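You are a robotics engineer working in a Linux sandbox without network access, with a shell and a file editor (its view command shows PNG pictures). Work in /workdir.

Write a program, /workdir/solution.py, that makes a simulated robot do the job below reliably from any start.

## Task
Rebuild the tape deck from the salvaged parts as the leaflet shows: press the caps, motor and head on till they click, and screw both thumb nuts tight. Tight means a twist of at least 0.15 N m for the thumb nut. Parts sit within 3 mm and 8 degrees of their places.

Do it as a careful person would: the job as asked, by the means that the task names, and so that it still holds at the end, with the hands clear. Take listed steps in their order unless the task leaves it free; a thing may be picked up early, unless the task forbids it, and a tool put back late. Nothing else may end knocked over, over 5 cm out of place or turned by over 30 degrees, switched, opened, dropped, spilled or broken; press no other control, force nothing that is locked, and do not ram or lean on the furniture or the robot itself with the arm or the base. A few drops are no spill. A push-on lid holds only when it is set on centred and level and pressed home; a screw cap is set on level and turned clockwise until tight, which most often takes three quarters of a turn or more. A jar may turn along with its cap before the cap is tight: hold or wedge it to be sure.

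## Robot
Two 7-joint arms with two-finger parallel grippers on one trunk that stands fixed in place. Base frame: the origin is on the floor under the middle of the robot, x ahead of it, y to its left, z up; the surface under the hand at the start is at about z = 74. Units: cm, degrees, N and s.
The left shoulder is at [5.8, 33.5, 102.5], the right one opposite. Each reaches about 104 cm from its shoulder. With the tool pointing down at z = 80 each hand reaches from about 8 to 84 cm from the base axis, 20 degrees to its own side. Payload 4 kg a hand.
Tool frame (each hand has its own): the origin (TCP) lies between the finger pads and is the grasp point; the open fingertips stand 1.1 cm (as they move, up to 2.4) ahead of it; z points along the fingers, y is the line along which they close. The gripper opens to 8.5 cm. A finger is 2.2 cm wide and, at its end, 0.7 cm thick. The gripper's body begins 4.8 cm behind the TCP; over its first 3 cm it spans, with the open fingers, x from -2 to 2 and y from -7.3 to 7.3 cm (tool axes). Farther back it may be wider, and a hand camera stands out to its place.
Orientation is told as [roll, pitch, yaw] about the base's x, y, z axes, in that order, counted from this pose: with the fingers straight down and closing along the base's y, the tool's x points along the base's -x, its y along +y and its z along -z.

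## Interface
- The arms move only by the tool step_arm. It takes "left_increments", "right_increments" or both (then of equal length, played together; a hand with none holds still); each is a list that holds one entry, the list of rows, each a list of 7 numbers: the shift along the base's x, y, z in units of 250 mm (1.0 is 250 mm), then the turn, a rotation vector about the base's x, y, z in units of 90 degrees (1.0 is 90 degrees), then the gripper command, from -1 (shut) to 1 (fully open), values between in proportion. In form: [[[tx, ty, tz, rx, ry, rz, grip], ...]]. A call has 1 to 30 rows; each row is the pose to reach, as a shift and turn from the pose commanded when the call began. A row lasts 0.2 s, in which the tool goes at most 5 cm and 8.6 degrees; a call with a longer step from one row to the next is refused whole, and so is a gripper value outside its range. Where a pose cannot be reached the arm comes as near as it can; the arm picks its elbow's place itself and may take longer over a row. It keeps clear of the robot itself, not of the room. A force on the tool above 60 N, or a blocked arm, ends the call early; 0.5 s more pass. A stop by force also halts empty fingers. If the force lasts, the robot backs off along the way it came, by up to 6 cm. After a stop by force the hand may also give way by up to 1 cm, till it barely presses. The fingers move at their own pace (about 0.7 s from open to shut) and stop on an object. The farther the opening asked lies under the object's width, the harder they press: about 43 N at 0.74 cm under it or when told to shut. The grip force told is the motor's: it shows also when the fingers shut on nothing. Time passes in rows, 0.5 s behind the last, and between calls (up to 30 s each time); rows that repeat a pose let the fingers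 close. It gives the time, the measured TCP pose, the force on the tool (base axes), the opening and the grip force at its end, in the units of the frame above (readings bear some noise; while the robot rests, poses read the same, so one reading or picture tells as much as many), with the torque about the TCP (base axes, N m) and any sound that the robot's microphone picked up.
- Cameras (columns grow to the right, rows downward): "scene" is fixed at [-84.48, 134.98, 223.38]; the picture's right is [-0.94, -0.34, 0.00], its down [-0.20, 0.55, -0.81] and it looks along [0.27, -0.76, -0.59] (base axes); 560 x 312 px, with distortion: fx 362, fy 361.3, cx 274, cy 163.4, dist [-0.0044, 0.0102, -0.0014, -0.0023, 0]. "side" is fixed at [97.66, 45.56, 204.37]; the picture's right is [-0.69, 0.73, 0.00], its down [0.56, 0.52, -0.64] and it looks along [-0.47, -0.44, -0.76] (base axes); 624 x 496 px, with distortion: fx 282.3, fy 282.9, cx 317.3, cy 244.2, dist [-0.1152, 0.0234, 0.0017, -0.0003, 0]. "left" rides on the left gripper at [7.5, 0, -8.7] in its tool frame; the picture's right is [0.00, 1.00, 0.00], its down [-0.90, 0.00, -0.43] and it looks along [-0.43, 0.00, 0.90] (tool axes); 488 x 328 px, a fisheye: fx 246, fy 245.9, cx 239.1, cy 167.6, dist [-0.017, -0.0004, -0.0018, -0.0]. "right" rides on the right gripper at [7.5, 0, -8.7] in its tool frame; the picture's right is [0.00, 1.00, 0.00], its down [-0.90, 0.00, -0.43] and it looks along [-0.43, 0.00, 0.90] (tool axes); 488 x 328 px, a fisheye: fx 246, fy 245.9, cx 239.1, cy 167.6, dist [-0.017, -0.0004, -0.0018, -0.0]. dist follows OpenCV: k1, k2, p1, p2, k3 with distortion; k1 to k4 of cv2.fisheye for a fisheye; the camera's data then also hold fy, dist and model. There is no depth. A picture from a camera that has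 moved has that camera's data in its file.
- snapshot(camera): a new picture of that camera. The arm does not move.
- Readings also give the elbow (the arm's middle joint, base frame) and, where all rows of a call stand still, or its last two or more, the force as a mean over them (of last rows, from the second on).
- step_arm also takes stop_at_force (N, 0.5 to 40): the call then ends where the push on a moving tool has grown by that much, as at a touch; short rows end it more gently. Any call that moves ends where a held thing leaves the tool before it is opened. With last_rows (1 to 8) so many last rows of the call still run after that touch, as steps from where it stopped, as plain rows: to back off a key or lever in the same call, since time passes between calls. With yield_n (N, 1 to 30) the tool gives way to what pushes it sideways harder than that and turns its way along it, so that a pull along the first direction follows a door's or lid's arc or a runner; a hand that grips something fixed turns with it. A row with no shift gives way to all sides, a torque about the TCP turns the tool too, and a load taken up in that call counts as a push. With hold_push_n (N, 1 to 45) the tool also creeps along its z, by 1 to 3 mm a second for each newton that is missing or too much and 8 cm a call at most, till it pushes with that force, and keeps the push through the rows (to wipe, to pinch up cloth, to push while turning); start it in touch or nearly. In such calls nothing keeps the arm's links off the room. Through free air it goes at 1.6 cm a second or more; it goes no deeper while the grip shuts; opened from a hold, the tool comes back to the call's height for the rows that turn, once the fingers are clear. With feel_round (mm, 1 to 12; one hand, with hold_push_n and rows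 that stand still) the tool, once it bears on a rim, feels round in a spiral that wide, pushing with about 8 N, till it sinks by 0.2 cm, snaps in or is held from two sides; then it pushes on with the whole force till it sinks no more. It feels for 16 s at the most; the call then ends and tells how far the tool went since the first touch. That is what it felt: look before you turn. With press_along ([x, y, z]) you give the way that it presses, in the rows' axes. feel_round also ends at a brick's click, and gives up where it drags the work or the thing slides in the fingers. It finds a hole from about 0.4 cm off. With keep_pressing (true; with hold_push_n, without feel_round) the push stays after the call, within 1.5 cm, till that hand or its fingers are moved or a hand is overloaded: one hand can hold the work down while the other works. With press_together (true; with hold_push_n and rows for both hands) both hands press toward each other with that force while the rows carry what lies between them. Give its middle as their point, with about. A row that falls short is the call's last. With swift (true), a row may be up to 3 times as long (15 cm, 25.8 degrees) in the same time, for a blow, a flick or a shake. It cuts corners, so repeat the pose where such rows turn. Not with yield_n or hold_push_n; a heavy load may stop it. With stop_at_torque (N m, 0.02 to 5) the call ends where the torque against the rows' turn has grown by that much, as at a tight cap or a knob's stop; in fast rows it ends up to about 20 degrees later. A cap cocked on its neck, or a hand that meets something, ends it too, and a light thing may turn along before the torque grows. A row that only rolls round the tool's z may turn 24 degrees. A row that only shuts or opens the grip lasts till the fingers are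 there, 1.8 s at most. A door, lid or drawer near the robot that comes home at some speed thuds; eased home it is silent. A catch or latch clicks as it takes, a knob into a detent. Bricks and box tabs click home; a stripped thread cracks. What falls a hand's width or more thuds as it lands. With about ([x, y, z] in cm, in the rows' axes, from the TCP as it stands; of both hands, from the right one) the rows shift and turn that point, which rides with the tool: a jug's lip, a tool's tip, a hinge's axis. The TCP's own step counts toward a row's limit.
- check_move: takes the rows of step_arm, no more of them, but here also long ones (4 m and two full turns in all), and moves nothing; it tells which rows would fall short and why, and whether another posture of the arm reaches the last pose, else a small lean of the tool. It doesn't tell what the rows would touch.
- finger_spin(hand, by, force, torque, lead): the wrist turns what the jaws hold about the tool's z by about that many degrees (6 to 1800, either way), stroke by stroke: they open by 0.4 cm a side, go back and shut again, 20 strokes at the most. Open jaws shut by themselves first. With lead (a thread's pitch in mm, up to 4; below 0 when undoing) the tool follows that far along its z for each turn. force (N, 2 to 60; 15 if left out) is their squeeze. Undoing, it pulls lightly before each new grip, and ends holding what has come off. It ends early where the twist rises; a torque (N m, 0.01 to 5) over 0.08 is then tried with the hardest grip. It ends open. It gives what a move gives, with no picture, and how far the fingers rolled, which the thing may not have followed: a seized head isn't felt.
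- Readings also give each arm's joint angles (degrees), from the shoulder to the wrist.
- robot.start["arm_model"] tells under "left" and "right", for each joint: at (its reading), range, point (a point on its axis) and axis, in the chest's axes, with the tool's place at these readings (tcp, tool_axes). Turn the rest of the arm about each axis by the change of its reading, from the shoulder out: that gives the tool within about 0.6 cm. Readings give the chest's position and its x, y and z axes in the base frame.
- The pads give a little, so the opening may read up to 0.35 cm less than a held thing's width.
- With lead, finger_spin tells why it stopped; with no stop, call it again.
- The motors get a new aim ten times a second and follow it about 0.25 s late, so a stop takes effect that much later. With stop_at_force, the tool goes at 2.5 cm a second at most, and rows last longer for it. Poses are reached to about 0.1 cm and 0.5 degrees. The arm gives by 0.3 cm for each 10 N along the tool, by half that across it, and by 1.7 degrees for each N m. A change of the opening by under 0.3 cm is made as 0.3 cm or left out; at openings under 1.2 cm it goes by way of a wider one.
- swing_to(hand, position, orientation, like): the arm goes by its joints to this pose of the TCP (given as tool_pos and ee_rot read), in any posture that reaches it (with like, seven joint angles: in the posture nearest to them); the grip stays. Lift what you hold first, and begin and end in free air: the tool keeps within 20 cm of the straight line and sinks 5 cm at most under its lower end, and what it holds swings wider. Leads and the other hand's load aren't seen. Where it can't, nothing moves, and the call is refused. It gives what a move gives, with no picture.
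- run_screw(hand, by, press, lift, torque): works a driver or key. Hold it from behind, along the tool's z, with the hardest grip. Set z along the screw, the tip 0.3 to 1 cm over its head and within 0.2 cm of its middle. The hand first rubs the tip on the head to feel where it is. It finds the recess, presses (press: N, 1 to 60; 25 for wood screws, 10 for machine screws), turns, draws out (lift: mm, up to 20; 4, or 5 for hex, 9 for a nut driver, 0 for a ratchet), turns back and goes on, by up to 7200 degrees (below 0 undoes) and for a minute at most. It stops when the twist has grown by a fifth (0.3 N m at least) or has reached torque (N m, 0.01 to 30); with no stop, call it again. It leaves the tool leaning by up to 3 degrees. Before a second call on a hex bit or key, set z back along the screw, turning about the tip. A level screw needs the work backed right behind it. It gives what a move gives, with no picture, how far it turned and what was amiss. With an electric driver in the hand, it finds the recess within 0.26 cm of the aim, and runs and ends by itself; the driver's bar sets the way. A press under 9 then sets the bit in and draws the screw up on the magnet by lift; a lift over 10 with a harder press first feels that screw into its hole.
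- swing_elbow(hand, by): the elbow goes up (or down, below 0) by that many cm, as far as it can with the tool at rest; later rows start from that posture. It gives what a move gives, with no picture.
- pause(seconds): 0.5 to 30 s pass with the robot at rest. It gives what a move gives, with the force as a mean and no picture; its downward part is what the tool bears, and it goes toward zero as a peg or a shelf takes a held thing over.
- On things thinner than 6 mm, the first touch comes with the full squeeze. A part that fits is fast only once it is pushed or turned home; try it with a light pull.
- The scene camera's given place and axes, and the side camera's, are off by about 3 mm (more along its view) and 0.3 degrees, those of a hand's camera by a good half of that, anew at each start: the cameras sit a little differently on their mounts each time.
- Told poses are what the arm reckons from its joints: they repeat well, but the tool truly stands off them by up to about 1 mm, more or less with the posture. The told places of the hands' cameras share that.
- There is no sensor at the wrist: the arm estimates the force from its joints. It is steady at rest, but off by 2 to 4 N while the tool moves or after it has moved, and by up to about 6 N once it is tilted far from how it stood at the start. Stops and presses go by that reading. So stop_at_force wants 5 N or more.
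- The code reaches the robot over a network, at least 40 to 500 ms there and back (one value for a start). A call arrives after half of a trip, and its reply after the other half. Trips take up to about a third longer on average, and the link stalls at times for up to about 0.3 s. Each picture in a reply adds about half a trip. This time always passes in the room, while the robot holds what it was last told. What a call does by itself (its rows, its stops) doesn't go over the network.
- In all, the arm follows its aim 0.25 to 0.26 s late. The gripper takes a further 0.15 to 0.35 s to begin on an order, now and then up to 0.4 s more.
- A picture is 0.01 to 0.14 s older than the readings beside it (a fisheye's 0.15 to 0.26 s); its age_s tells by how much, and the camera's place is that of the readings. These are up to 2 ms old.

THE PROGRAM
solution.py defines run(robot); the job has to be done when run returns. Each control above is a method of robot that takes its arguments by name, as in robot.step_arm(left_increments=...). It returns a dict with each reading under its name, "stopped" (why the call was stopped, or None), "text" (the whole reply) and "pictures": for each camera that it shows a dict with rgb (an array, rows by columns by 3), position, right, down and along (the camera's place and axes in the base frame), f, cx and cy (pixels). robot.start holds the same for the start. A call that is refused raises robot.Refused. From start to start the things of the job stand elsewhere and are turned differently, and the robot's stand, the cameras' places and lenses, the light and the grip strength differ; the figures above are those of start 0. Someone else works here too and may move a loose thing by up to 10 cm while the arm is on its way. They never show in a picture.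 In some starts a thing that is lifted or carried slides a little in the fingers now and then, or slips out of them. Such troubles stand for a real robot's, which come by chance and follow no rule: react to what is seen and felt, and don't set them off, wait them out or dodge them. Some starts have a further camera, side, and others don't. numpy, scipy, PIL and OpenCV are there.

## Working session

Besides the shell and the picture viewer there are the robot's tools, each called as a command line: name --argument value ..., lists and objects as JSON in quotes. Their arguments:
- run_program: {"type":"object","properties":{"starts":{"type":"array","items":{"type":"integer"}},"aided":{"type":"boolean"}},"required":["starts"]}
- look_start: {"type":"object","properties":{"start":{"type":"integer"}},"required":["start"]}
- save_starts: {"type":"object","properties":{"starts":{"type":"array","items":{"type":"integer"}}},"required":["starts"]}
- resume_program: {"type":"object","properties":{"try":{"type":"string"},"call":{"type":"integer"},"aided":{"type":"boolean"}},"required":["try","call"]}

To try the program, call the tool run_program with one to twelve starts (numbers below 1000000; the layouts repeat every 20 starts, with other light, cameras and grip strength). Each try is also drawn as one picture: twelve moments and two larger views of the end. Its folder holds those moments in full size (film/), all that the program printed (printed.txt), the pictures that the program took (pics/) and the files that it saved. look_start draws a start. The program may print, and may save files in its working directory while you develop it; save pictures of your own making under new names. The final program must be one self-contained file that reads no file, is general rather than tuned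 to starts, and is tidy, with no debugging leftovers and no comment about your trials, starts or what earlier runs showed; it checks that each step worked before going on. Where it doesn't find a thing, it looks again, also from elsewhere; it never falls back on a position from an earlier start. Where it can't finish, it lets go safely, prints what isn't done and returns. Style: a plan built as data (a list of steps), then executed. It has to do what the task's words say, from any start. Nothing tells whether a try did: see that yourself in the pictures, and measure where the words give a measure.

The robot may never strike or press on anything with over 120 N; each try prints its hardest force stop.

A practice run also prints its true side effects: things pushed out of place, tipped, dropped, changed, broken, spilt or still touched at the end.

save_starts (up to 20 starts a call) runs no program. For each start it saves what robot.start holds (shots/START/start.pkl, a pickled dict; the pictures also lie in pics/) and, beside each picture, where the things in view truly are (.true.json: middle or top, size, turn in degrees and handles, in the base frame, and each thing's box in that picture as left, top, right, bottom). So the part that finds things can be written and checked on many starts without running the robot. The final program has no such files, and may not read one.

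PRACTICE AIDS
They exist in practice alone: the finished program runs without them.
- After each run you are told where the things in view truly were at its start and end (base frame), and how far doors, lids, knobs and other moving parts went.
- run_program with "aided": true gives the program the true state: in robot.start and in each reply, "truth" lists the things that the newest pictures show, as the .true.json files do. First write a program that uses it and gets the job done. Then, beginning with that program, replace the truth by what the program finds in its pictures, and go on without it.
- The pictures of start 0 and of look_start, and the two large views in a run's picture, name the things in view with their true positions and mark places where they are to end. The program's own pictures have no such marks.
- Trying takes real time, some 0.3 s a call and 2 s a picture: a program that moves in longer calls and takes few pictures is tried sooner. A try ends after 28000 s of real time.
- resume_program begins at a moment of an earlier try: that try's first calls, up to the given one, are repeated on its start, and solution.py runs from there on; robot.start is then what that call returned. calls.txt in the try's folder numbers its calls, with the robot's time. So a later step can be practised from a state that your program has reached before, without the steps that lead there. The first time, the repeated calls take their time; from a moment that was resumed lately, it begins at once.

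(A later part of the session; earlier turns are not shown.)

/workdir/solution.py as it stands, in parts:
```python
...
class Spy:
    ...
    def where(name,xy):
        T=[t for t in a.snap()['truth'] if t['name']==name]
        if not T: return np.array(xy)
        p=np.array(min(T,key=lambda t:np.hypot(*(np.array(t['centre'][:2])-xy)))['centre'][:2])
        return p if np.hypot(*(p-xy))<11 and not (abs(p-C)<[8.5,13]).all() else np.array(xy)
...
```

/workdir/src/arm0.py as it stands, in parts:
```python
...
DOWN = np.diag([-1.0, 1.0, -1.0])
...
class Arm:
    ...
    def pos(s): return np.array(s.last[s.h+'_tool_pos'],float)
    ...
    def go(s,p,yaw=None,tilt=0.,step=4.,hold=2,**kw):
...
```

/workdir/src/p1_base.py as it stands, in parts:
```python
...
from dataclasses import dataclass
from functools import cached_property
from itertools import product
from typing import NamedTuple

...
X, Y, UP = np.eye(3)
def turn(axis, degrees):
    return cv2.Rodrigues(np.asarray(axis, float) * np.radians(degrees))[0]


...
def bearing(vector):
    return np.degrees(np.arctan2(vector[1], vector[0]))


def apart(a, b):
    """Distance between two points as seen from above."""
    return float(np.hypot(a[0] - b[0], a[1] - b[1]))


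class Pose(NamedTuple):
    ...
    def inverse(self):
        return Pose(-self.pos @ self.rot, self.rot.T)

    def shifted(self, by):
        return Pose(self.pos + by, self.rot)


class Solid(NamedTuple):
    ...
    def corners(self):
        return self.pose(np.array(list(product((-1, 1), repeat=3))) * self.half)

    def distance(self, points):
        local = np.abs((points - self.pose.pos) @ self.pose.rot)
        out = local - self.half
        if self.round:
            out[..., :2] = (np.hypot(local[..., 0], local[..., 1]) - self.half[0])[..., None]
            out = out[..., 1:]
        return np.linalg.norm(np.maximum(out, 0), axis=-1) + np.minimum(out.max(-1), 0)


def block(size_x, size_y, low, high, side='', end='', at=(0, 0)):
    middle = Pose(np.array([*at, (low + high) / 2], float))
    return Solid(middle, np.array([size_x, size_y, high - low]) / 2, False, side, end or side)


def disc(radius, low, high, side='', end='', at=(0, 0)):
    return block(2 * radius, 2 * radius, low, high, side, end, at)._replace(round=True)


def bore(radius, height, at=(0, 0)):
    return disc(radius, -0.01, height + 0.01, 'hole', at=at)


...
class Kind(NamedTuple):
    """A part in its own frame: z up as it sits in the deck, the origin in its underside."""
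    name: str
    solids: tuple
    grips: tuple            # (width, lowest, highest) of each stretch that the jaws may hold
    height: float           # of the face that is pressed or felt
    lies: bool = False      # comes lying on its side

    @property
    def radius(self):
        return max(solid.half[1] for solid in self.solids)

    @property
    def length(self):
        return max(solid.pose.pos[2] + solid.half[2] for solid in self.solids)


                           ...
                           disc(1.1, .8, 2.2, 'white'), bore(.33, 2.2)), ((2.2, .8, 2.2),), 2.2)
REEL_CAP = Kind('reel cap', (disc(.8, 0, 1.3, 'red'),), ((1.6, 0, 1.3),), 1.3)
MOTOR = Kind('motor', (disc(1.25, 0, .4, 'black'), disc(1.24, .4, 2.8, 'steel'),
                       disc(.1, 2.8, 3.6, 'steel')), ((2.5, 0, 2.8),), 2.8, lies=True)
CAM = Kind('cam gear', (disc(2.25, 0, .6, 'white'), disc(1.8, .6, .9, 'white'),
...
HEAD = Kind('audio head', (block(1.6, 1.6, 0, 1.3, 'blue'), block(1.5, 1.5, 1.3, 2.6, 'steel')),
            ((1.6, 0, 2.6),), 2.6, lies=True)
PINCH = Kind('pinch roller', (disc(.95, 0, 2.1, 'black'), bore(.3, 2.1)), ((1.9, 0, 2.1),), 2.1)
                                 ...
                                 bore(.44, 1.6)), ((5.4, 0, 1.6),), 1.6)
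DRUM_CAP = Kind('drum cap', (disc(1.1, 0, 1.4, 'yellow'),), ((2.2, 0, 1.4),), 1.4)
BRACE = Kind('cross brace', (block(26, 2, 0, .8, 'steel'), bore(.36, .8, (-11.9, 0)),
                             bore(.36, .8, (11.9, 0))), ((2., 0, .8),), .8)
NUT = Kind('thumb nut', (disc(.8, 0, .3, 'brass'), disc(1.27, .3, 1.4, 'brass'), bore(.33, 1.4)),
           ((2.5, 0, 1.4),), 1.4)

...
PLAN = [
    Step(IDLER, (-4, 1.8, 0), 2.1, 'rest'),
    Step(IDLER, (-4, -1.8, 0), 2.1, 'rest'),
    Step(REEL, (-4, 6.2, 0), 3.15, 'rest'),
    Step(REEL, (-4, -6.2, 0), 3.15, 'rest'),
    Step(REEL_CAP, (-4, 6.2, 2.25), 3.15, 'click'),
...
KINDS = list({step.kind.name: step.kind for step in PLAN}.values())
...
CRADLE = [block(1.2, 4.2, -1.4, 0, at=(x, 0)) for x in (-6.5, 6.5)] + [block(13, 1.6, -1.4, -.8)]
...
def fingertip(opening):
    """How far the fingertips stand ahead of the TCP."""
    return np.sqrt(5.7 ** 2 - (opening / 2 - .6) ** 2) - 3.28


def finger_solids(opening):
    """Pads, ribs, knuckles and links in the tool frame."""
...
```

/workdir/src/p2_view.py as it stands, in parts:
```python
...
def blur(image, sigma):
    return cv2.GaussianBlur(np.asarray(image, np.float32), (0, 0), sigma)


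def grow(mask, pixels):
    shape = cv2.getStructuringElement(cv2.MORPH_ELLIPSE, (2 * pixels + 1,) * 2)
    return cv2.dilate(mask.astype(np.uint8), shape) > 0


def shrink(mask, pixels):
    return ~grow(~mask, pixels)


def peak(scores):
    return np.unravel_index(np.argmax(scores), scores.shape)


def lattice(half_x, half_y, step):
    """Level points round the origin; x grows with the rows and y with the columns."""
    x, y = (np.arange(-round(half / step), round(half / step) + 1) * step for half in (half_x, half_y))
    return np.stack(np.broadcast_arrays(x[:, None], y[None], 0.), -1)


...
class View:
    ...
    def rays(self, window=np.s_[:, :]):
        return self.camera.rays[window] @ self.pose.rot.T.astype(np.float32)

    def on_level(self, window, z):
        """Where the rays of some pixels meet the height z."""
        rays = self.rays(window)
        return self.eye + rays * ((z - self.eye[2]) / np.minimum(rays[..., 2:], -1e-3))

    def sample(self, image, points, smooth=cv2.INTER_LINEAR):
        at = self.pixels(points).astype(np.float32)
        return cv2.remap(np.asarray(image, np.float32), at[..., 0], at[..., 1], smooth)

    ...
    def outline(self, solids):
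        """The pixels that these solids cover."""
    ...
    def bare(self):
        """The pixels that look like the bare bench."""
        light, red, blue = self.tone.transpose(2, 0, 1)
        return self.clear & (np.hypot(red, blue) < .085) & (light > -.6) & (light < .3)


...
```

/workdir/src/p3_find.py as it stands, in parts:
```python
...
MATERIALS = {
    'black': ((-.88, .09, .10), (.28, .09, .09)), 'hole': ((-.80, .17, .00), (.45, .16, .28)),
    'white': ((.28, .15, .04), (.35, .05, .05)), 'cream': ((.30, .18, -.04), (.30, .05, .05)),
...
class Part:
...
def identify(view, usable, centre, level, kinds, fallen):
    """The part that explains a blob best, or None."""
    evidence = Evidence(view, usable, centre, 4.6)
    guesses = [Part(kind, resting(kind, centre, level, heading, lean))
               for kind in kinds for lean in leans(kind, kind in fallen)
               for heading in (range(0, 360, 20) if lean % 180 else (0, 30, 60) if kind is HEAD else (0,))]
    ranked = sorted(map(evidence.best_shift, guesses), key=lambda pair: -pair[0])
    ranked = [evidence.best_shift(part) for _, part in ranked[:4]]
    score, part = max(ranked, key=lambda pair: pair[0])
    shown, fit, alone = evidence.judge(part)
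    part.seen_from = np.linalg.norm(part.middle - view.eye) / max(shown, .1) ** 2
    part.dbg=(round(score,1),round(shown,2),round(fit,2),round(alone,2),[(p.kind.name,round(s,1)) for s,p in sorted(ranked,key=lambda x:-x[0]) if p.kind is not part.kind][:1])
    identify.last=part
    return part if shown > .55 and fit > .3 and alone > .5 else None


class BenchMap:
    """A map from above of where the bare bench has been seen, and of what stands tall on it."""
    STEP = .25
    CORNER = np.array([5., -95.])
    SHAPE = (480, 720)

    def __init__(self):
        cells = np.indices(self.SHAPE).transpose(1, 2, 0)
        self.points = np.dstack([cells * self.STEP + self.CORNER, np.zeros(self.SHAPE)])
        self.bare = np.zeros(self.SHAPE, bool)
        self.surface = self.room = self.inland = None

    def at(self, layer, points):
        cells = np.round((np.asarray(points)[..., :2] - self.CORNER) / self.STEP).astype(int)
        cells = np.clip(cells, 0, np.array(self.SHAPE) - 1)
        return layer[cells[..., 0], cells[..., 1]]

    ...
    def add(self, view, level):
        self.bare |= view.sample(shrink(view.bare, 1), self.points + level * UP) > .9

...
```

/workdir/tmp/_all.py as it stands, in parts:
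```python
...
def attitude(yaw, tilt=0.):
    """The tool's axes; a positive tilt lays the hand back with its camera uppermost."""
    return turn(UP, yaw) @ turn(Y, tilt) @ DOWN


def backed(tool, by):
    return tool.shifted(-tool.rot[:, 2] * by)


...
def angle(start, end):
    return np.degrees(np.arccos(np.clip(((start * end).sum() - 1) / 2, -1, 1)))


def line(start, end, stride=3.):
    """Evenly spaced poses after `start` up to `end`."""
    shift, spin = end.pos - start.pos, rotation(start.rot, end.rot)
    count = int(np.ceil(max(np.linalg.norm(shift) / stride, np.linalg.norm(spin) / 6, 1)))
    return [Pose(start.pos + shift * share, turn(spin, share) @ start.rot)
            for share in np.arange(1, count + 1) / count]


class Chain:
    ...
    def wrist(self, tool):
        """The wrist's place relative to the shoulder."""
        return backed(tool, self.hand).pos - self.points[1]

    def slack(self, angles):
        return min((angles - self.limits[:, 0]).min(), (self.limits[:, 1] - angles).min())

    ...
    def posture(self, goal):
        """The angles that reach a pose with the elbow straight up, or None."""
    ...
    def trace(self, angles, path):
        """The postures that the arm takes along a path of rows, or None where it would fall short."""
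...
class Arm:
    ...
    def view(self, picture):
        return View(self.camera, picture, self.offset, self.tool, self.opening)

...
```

```bash
cd /workdir && python3 - <<'E'
p='/workdir/src/p1_base.py'; s=open(p).read()
s=s.replace("""from functools import cached_property
from itertools import product
""","""from functools import cache, cached_property
from heapq import heapify, heappop, heappush
from itertools import islice, product
""")
s=s.replace("""        return np.linalg.norm(np.maximum(out, 0), axis=-1) + np.minimum(out.max(-1), 0)
""","""        return np.linalg.norm(np.maximum(out, 0), axis=-1) + np.minimum(out.max(-1), 0)

    def skin(self, spacing):
        \"\"\"Points on the surface.\"\"\"
        ticks = [np.linspace(-1, 1, int(np.ceil(2 * half / spacing)) + 1) for half in self.half]
        grid = np.array([point for point in product(*ticks) if max(map(abs, point)) == 1])
        if self.round:
            grid[:, :2] *= (np.abs(grid[:, :2]).max(1) / (np.hypot(grid[:, 0], grid[:, 1]) + 1e-9))[:, None]
        return self.pose(grid * self.half)
""")
s=s.replace("""    lies: bool = False      # comes lying on its side
""","""    lies: bool = False      # comes lying on its side
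    symmetry: int = 15      # a turn about its z that changes nothing
""")
s=s.replace("((2.5, 0, 2.8),), 2.8, lies=True)","((2.5, .75, 2.8),), 2.8, lies=True)")
s=s.replace("((1.6, 0, 2.6),), 2.6, lies=True)","((1.6, .75, 2.6),), 2.6, lies=True, symmetry=90)")
s=s.replace("((2., 0, .8),), .8)","((2., -.55, .8),), .8, symmetry=180)")
s=s.replace("((2.5, 0, 1.4),), 1.4)","((2.5, .1, 1.4),), 1.4)")
s=s.replace("(disc(.8, 0, 1.3, 'red'),)","(disc(.8, 0, 1.3, 'red'), bore(.3, .9))")
s=s.replace("(disc(1.1, 0, 1.4, 'yellow'),)","(disc(1.1, 0, 1.4, 'yellow'), bore(.38, 1.))")
s+='''

@cache
def hand_skin(*openings):
    """Points on the fingers at each of these openings, and on the body, the camera and the wrist."""
    fingers = [solid.skin(.55 if number < 4 else 1.) for opening in openings
               for number, solid in enumerate(finger_solids(opening)[:-1])]
    body = [finger_solids(0)[-1], block(7.4, 5, -11.5, -7.2, at=(6, 0)), disc(4.2, -11.5, -7.8)]
    return np.concatenate(fingers + [solid.skin(1.1) for solid in body] + [disc(4.8, -37, -11.5).skin(2.5)])
'''
open(p,'w').write(s)

p='/workdir/src/p3_find.py'; s=open(p).read()
s=s.replace("""    part.dbg=(round(score,1),round(shown,2),round(fit,2),round(alone,2),[(p.kind.name,round(s,1)) for s,p in sorted(ranked,key=lambda x:-x[0]) if p.kind is not part.kind][:1])
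    identify.last=part
""","")
s=s.replace("    score, part = max(ranked, key=lambda pair: pair[0])\n","    part = max(ranked, key=lambda pair: pair[0])[1]\n")
s=s.replace("'black': ((-.88, .09, .10), (.28, .09, .09))","'black': ((-.78, .09, .08), (.40, .09, .09))")
s=s.replace('''class BenchMap:''','''def find_rectangle(score, step, half, rim, yaws):
    """Where a rectangle lies that scores 1 inside and -1 round about: (fit up to 1, cell, yaw)."""
    reach = np.hypot(*half) + rim
    cells, best = lattice(reach, reach, step), (-1., None, None)
    for yaw in yaws:
        out = (np.abs(cells @ turn(UP, yaw))[..., :2] - half).max(-1)
        inside, around = out < 0, (out > step) & (out < rim)
        shape = (inside / inside.sum() - around / around.sum()) / 2
        fits = cv2.filter2D(score.astype(np.float32), -1, shape.astype(np.float32), borderType=cv2.BORDER_CONSTANT)
        if fits.max() > best[0]:
            best = (fits.max(), peak(fits), yaw)
    return best


def find_brace(view, usable, levels):
    """The cross brace in one view, with its underside at one of these levels, or None."""
    step, found = .3, []
    score = np.where(view.bare, -1., 1.) * usable
    for level in levels:
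        points = lattice(36, 36, step) + (*view.tool.pos[:2], level + BRACE.length)
        fit, cell, yaw = find_rectangle(view.sample(score, points), step, BRACE.solids[0].half[:2], 1.3,
                                        range(0, 180, 2))
        found.append((fit, Pose(points[cell] - BRACE.length * UP, turn(UP, yaw))))
    fit, pose = max(found, key=lambda pair: pair[0])
    return Part(BRACE, pose, np.linalg.norm(pose.pos - view.eye) / fit ** 4) if fit > .6 else None


class BenchMap:''')
s=s.replace("        self.surface = self.room = self.inland = None\n","        self.room = self.inland = np.full(self.SHAPE, 99.)\n")
s=s.replace("self.surface","surface")
open(p,'w').write(s)
E
cat > src/p5_bench.py <<'E'


# ---------------------------------------------------------------- what is where

class Bench:
    """The bench's map, the chassis with what has been fitted, and the loose parts."""
    TALL = 27.          # nothing is taken to stand higher above the bench
    LOW = 10.2          # a hand this high clears the chassis and all parts

    def __init__(self):
        self.level = 74.
        self.map = BenchMap()
        self.deck = None
        self.fixed = []                     # solids of the chassis, its fitted parts and the cradle
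        self.cradle = None
        self.parts = []
        self.wanted = [step.kind for step in PLAN]
        self.fallen = []                    # kinds that may lie any way up
        self.lost = {}                      # where a part of each kind was last missed

    def of_kind(self, kind):
        return [part for part in self.parts if part.kind is kind]

    def solids(self, but=None):
        loose = [solid for part in self.parts if part is not but for solid in part.solids]
        return [solid for solid in self.fixed + loose if solid.side != 'hole']

    def gaps(self, tools, shape, solids):
        """For each tool pose, how far a shape that rides on it keeps from everything, up to 1 cm."""
        points = np.array([tool(shape) for tool in tools])
        height = points[..., 2] - self.level
        tall = np.maximum(self.map.at(self.map.room, points), height - self.TALL) - 1
        gaps = np.minimum(np.minimum(height, tall), 1.)
        low = height < self.LOW
        if low.any():
            points, nearest = points[low], gaps[low]
            least, most = points.min(0), points.max(0)
            for solid in solids:
                reach = np.abs(solid.pose.rot) @ solid.half + 1
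                if (solid.pose.pos + reach > least).all() and (solid.pose.pos - reach < most).all():
                    near = points[:, 2] < solid.pose.pos[2] + reach[2]
                    nearest[near] = np.minimum(nearest[near], solid.distance(points[near]))
            gaps[low] = nearest
        return gaps.min(-1)

    def lifted(self, tool, shape):
        """The pose, raised till the shape is above all low things."""
        return tool.shifted(UP * max(self.level + self.LOW - tool(shape)[:, 2].min(), 0))

    def free_spots(self, part):
        """Places on the bare bench, each with the room that the part would have there."""
        spots = (lattice(30, 50, 2.5) + (*self.deck.pos[:2], self.level)).reshape(-1, 3)
        room = np.min([solid.distance(spots + .7 * UP) for solid in self.solids(but=part)]
                      + [self.map.at(self.map.inland, spots) - 2], axis=0)
        room -= np.hypot(*part.kind.solids[0].half[:2]) if part.kind is BRACE else part.kind.radius
        return spots[room > 2], room[room > 2]

    def observe(self, view, afresh=None):
        """Brings the list of loose parts up to date with a view; gives the pixels that show them."""
        ground = view.on_level(np.s_[:, :], self.level)
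        usable = (view.clear & (view.rays()[..., 2] < -.45) & (self.map.at(self.map.inland, ground) > .3)
                  & ~grow(view.outline(self.fixed), 2))
        doubted = []
        for part in list(self.parts):
            mask = view.outline(part.solids)
            shown = (mask & usable).sum() / max(mask.sum(), 1)
            distance = np.linalg.norm(part.middle - view.eye) / max(shown, .1) ** 2
            if shown > .4 and view.bare[mask & usable].mean() > .7:
                self.parts.remove(part)
                self.lost[part.kind.name] = part.middle
            elif part is afresh or distance < min(.8 * part.seen_from, 50):
                doubted.append(part)
            elif mask.any():
                usable &= ~grow(mask, 3)
        if BRACE in self.wanted and all(part in doubted for part in self.of_kind(BRACE)):
            self.find_brace(view, usable)
        for part in self.of_kind(BRACE):
            usable &= ~grow(view.outline(part.solids + self.fixed[-len(CRADLE):]), 3)
        self.explain_blobs(view, usable, doubted)

    def find_brace(self, view, usable):
        on_cradle = self.level - CRADLE[0].corners()[:, 2].min()
        brace = find_brace(view, usable, [on_cradle, self.level] if self.cradle else [on_cradle])
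        if brace:
            self.parts = [part for part in self.parts if part.kind is not BRACE
                          and brace.solids[0].distance(part.middle) > 1.5] + [brace]
        return brace

    def explain_blobs(self, view, usable, doubted):
        kinds = [kind for kind in KINDS if kind in self.wanted and kind is not BRACE]
        stuff = shrink(grow(usable & ~view.bare, 1), 1)
        for _ in range(30):
            depth = cv2.distanceTransform((stuff & usable).astype(np.uint8), cv2.DIST_L2, 3)
            pixel = peak(blur(depth, 1))
            centre = view.on_level(pixel, self.level + 1)
            radius = depth[pixel] * np.linalg.norm(centre - view.eye) / view.camera.focal[0]
            if depth[pixel] < 2.5:
                break
            stuff &= cv2.circle(np.ones_like(depth), (int(pixel[1]), int(pixel[0])), int(1.5 * depth[pixel]), 0, -1) > 0
            if radius < .4:
                continue
            part = identify(view, usable, centre, self.level, kinds, self.fallen)
            if part:
                usable = usable & ~grow(view.outline(part.solids), 3)
            else:
                thing = Kind('thing', (disc(radius, 0, 2.4),), (), 2.4)
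                part = Part(thing, Pose(np.array([*centre[:2], self.level])))
            same = [old for old in self.parts if old.kind is not BRACE
                    and apart(old.middle, part.middle) < .8 * (old.kind.radius + part.kind.radius)]
            if part.kind.grips or not any(old.kind.grips for old in same):
                self.parts = [old for old in self.parts if old not in same] + [part]
E
cat > src/p6_plan.py <<'E'


# ---------------------------------------------------------------- planning a move of a part

class Grasp(NamedTuple):
    arm: Arm
    tool: Pose
    width: float
    opening: float

    @property
    def stand_off(self):
        """From where the hand looks at the part before it goes in."""
        return backed(self.tool, 6)


class Hop(NamedTuple):
    """A part's way from where it lies to its seat or, if not final, to a better place on the bench."""
    grasp: Grasp
    route: list
    put: Pose
    final: bool


RELEASE = .9            # how much wider than a part the jaws open to let go of it


def cheapest_first(options, surcharge):
    """Yields (cost, option) by rising cost; the surcharge, None to refuse, is worked out on demand."""
    heap = [(cost, number, False, option) for number, (cost, option) in enumerate(options)]
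    heapify(heap)
    while heap:
        cost, number, priced, option = heappop(heap)
        if priced:
            yield cost, option
        elif (extra := surcharge(option)) is not None:
            heappush(heap, (cost + extra, number, True, option))


def strain(arm, tool):
    """The cost of an arm's posture at a pose, or None if it is out of reach."""
    angles = arm.chain.posture(tool) if arm.side * tool.pos[1] > -24 else None
    if angles is None:
        return None
    return max(0, 30 - arm.chain.slack(angles)) / 30 + max(0, 10 - arm.side * tool.pos[1]) / 60


def load_skin(kind, held):
    return held(np.concatenate([solid.skin(.6) for solid in kind.solids]))


class Planner:
    def __init__(self, arms, bench):
        self.arms, self.bench = arms, bench

    def tightness(self, tool, shape, solids):
        """The cost of the hand's nearness to things on its way in to a pose, or None if it would touch."""
        if self.bench.gaps([tool], shape, solids)[0] < .16:
            return None
        gap = self.bench.gaps([backed(tool, by) for by in (.6, 2.5, 5)], shape, solids).min()
        return 2 * max(0, .7 - gap) if gap > .25 else None

    def grasps(self, part, arms, tilts):
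        """Yields (cost, grasp), the best for each attitude of each hand."""
        kind, options, strains, given = part.kind, [], {}, set()
        heading = bearing(part.pose.rot[:, 1]) - 90
        yaws = heading + np.arange(0, 360, kind.symmetry if part.lean % 180 < 1 else 180)
        for (width, low, high), yaw, tilt in product(kind.grips, yaws, tilts):
            rot, middle = attitude(yaw, tilt), part.pose(UP * (low + high) / 2)
            axis = np.linspace(low - high, high - low, 21)[:, None] / 2 * (part.pose.rot[:, 2] @ rot)
            deepest = (high - low) / 2 - .25 if tilt == 0 and part.lean < 1 else 1.
            for over, slide in product(deepest - .25 * np.arange(6), (0, -.35, .35, -.7, .7)):
                covered = (high - low) * np.mean((np.abs(axis[:, 0] - slide) < 1) & (axis[:, 2] < over - .1))
                if covered < .42:
                    continue
                tool = Pose(middle + rot @ (slide, 0, over - fingertip(width)), rot)
                cost = abs(tilt) / 45 + 1.5 * abs(slide) + max(0, 1.5 - covered) + (deepest - over) / 5
                for arm, spare in product(arms, (1.5, .9)):
                    effort = .3 if arm.parked else angle(arm.tool.rot, rot) / 500
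                    options.append((cost + effort + (1.5 - spare) / 2,
                                    ((arm.name, yaw, tilt), Grasp(arm, tool, width, width + spare))))
        others = self.bench.solids(but=part)

        def surcharge(option):
            key, grasp = option
            if key not in strains:
                above = self.bench.lifted(grasp.stand_off, hand_skin(grasp.opening))
                strains[key] = None if strain(grasp.arm, above) is None else strain(grasp.arm, grasp.tool)
            if key in given or strains[key] is None:
                return None
            flanges = [solid for solid in part.solids if solid.half[1] > grasp.width / 2 + .1]
            tightness = self.tightness(grasp.tool, hand_skin(grasp.width, grasp.opening), others + flanges)
            return None if tightness is None else tightness + strains[key]

        for cost, (key, grasp) in cheapest_first(options, surcharge):
            if key not in given:
                given.add(key)
                yield cost, grasp

    def puts(self, part, grasp, options):
        """Yields (cost, tool pose) for those of the options where the hand can let go."""
        others, shape = self.bench.solids(but=part), hand_skin(grasp.width, grasp.width + RELEASE)

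        def surcharge(tool):
            cost = strain(grasp.arm, tool)
            if cost is None or strain(grasp.arm, self.bench.lifted(backed(tool, 4), shape)) is None:
                return None
            tightness = self.tightness(tool, shape, others)
            return None if tightness is None else cost + tightness

        return cheapest_first([(cost + angle(grasp.tool.rot, tool.rot) / 250, tool) for cost, tool in options],
                              surcharge)

    def route(self, part, grasp, above):
        """The lowest clear way up, across and down to a pose above the put, or None."""
        shape = np.r_[hand_skin(grasp.width), load_skin(part.kind, grasp.tool.inverse() @ part.pose)]
        others, chain = self.bench.solids(but=part), grasp.arm.chain
        needed = min(.9, *self.bench.gaps([end.shifted(12 * UP) for end in (grasp.tool, above)], shape, others)) - .05
        for height in max(grasp.tool.pos[2] + 2, above.pos[2]) + np.array([0, 1.5, 3, 5, 7, 10]):
            start, end = (tool.shifted(UP * (height - tool.pos[2])) for tool in (grasp.tool, above))
            if self.bench.gaps([start] + line(start, end, 1.), shape, others).min() > needed:
                path = line(grasp.tool, start) + line(start, end) + line(end, above)
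                return [start, end] if chain.trace(chain.posture(grasp.tool), path) else None
        return None

    def best_hop(self, part, grasps, options, hover, final):
        best, lowest = None, np.inf
        for cost, grasp in islice(grasps, 40):
            if cost > lowest - .5:
                break
            for more, put in islice(self.puts(part, grasp, options(grasp)), 12):
                if cost + more > lowest:
                    break
                if route := self.route(part, grasp, put.shifted(UP * hover)):
                    best, lowest = Hop(grasp, route, put, final), cost + more
        return best

    def seat_poses(self, step):
        return [self.bench.deck @ Pose(np.array(step.seat, float), turn(UP, spin))
                for spin in range(90, 450, step.kind.symmetry)]

    def seaters(self, step):
        """The arms that reach a step's seat."""
        over = self.seat_poses(step)[0].pos + UP * (step.rim - step.seat[2] + 5)
        return [arm for arm in self.arms if strain(arm, Pose(over, attitude(arm.side * 90))) is not None]

    def final_hop(self, part, step):
        def options(grasp):
            return [(0, seat @ part.pose.inverse() @ grasp.tool) for seat in self.seat_poses(step)]

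        grasps = self.grasps(part, self.seaters(step), [0])
        return self.best_hop(part, grasps, options, step.rim - step.seat[2] + .5, True)

    def staging_hop(self, part, step):
        """A move that stands the part up, or brings it to where a hand can take it to its seat."""
        spots, rooms = self.bench.free_spots(part)
        seat, seaters, places = self.seat_poses(step)[0].pos, self.seaters(step), []
        for spot, room in zip(spots, rooms):
            reached = [arm for arm in self.arms if arm.side * spot[1] > -18
                       and 33 < np.linalg.norm(arm.chain.wrist(Pose(spot + 6 * UP, DOWN))) < 68]
            handy = any(arm in seaters for arm in reached)
            moved = apart(spot, part.middle)
            if reached and self.bench.map.at(self.bench.map.room, spot) > 9 and (part.lean > 1 or handy and moved > 4):
                places.append((moved / 30 + apart(spot, seat) / 60 + max(0, 5 - room) / 4 + 2 * (not handy), spot))
        chosen = []
        for cost, spot in sorted(places, key=lambda place: place[0]):
            if len(chosen) < 30 and all(apart(spot, other) > 4.5 for _, other in chosen):
                chosen.append((cost, spot))

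        def options(grasp):
            held = grasp.tool.inverse() @ part.pose
            upright = np.degrees(np.arctan2(held.rot[0, 2], -held.rot[2, 2]))
            tilt = np.clip(upright, -35, 68)
            lean = abs(upright - tilt)
            if lean > max(20, part.lean - 70):
                return []
            load, middle, found = load_skin(part.kind, held), held(UP * part.kind.length / 2), []
            for yaw in bearing(grasp.tool.rot[:, 1]) - 90 + np.arange(0, 360, 20):
                rot = attitude(yaw, tilt)
                lowest = min((load @ rot[2]).min(), (hand_skin(grasp.width) @ rot[2]).min() - .2)
                drop = (load @ rot[2]).min() - lowest
                offset = -rot @ middle * (1, 1, 0) - lowest * UP
                found += [(cost + 3 * drop + lean / 15, Pose(spot + offset, rot)) for cost, spot in chosen if drop < 1]
            return found

        tilts = [0, 15, 30, 45, -15, -30] if part.lean < 1 else [-30, 60, -25, 65, -35, 55]
        return self.best_hop(part, self.grasps(part, self.arms, tilts), options, 1., False)

    def next_hop(self, part, step):
        return (part.lean < 1 and self.final_hop(part, step)) or self.staging_hop(part, step)
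E
```

```text
(no output)
```

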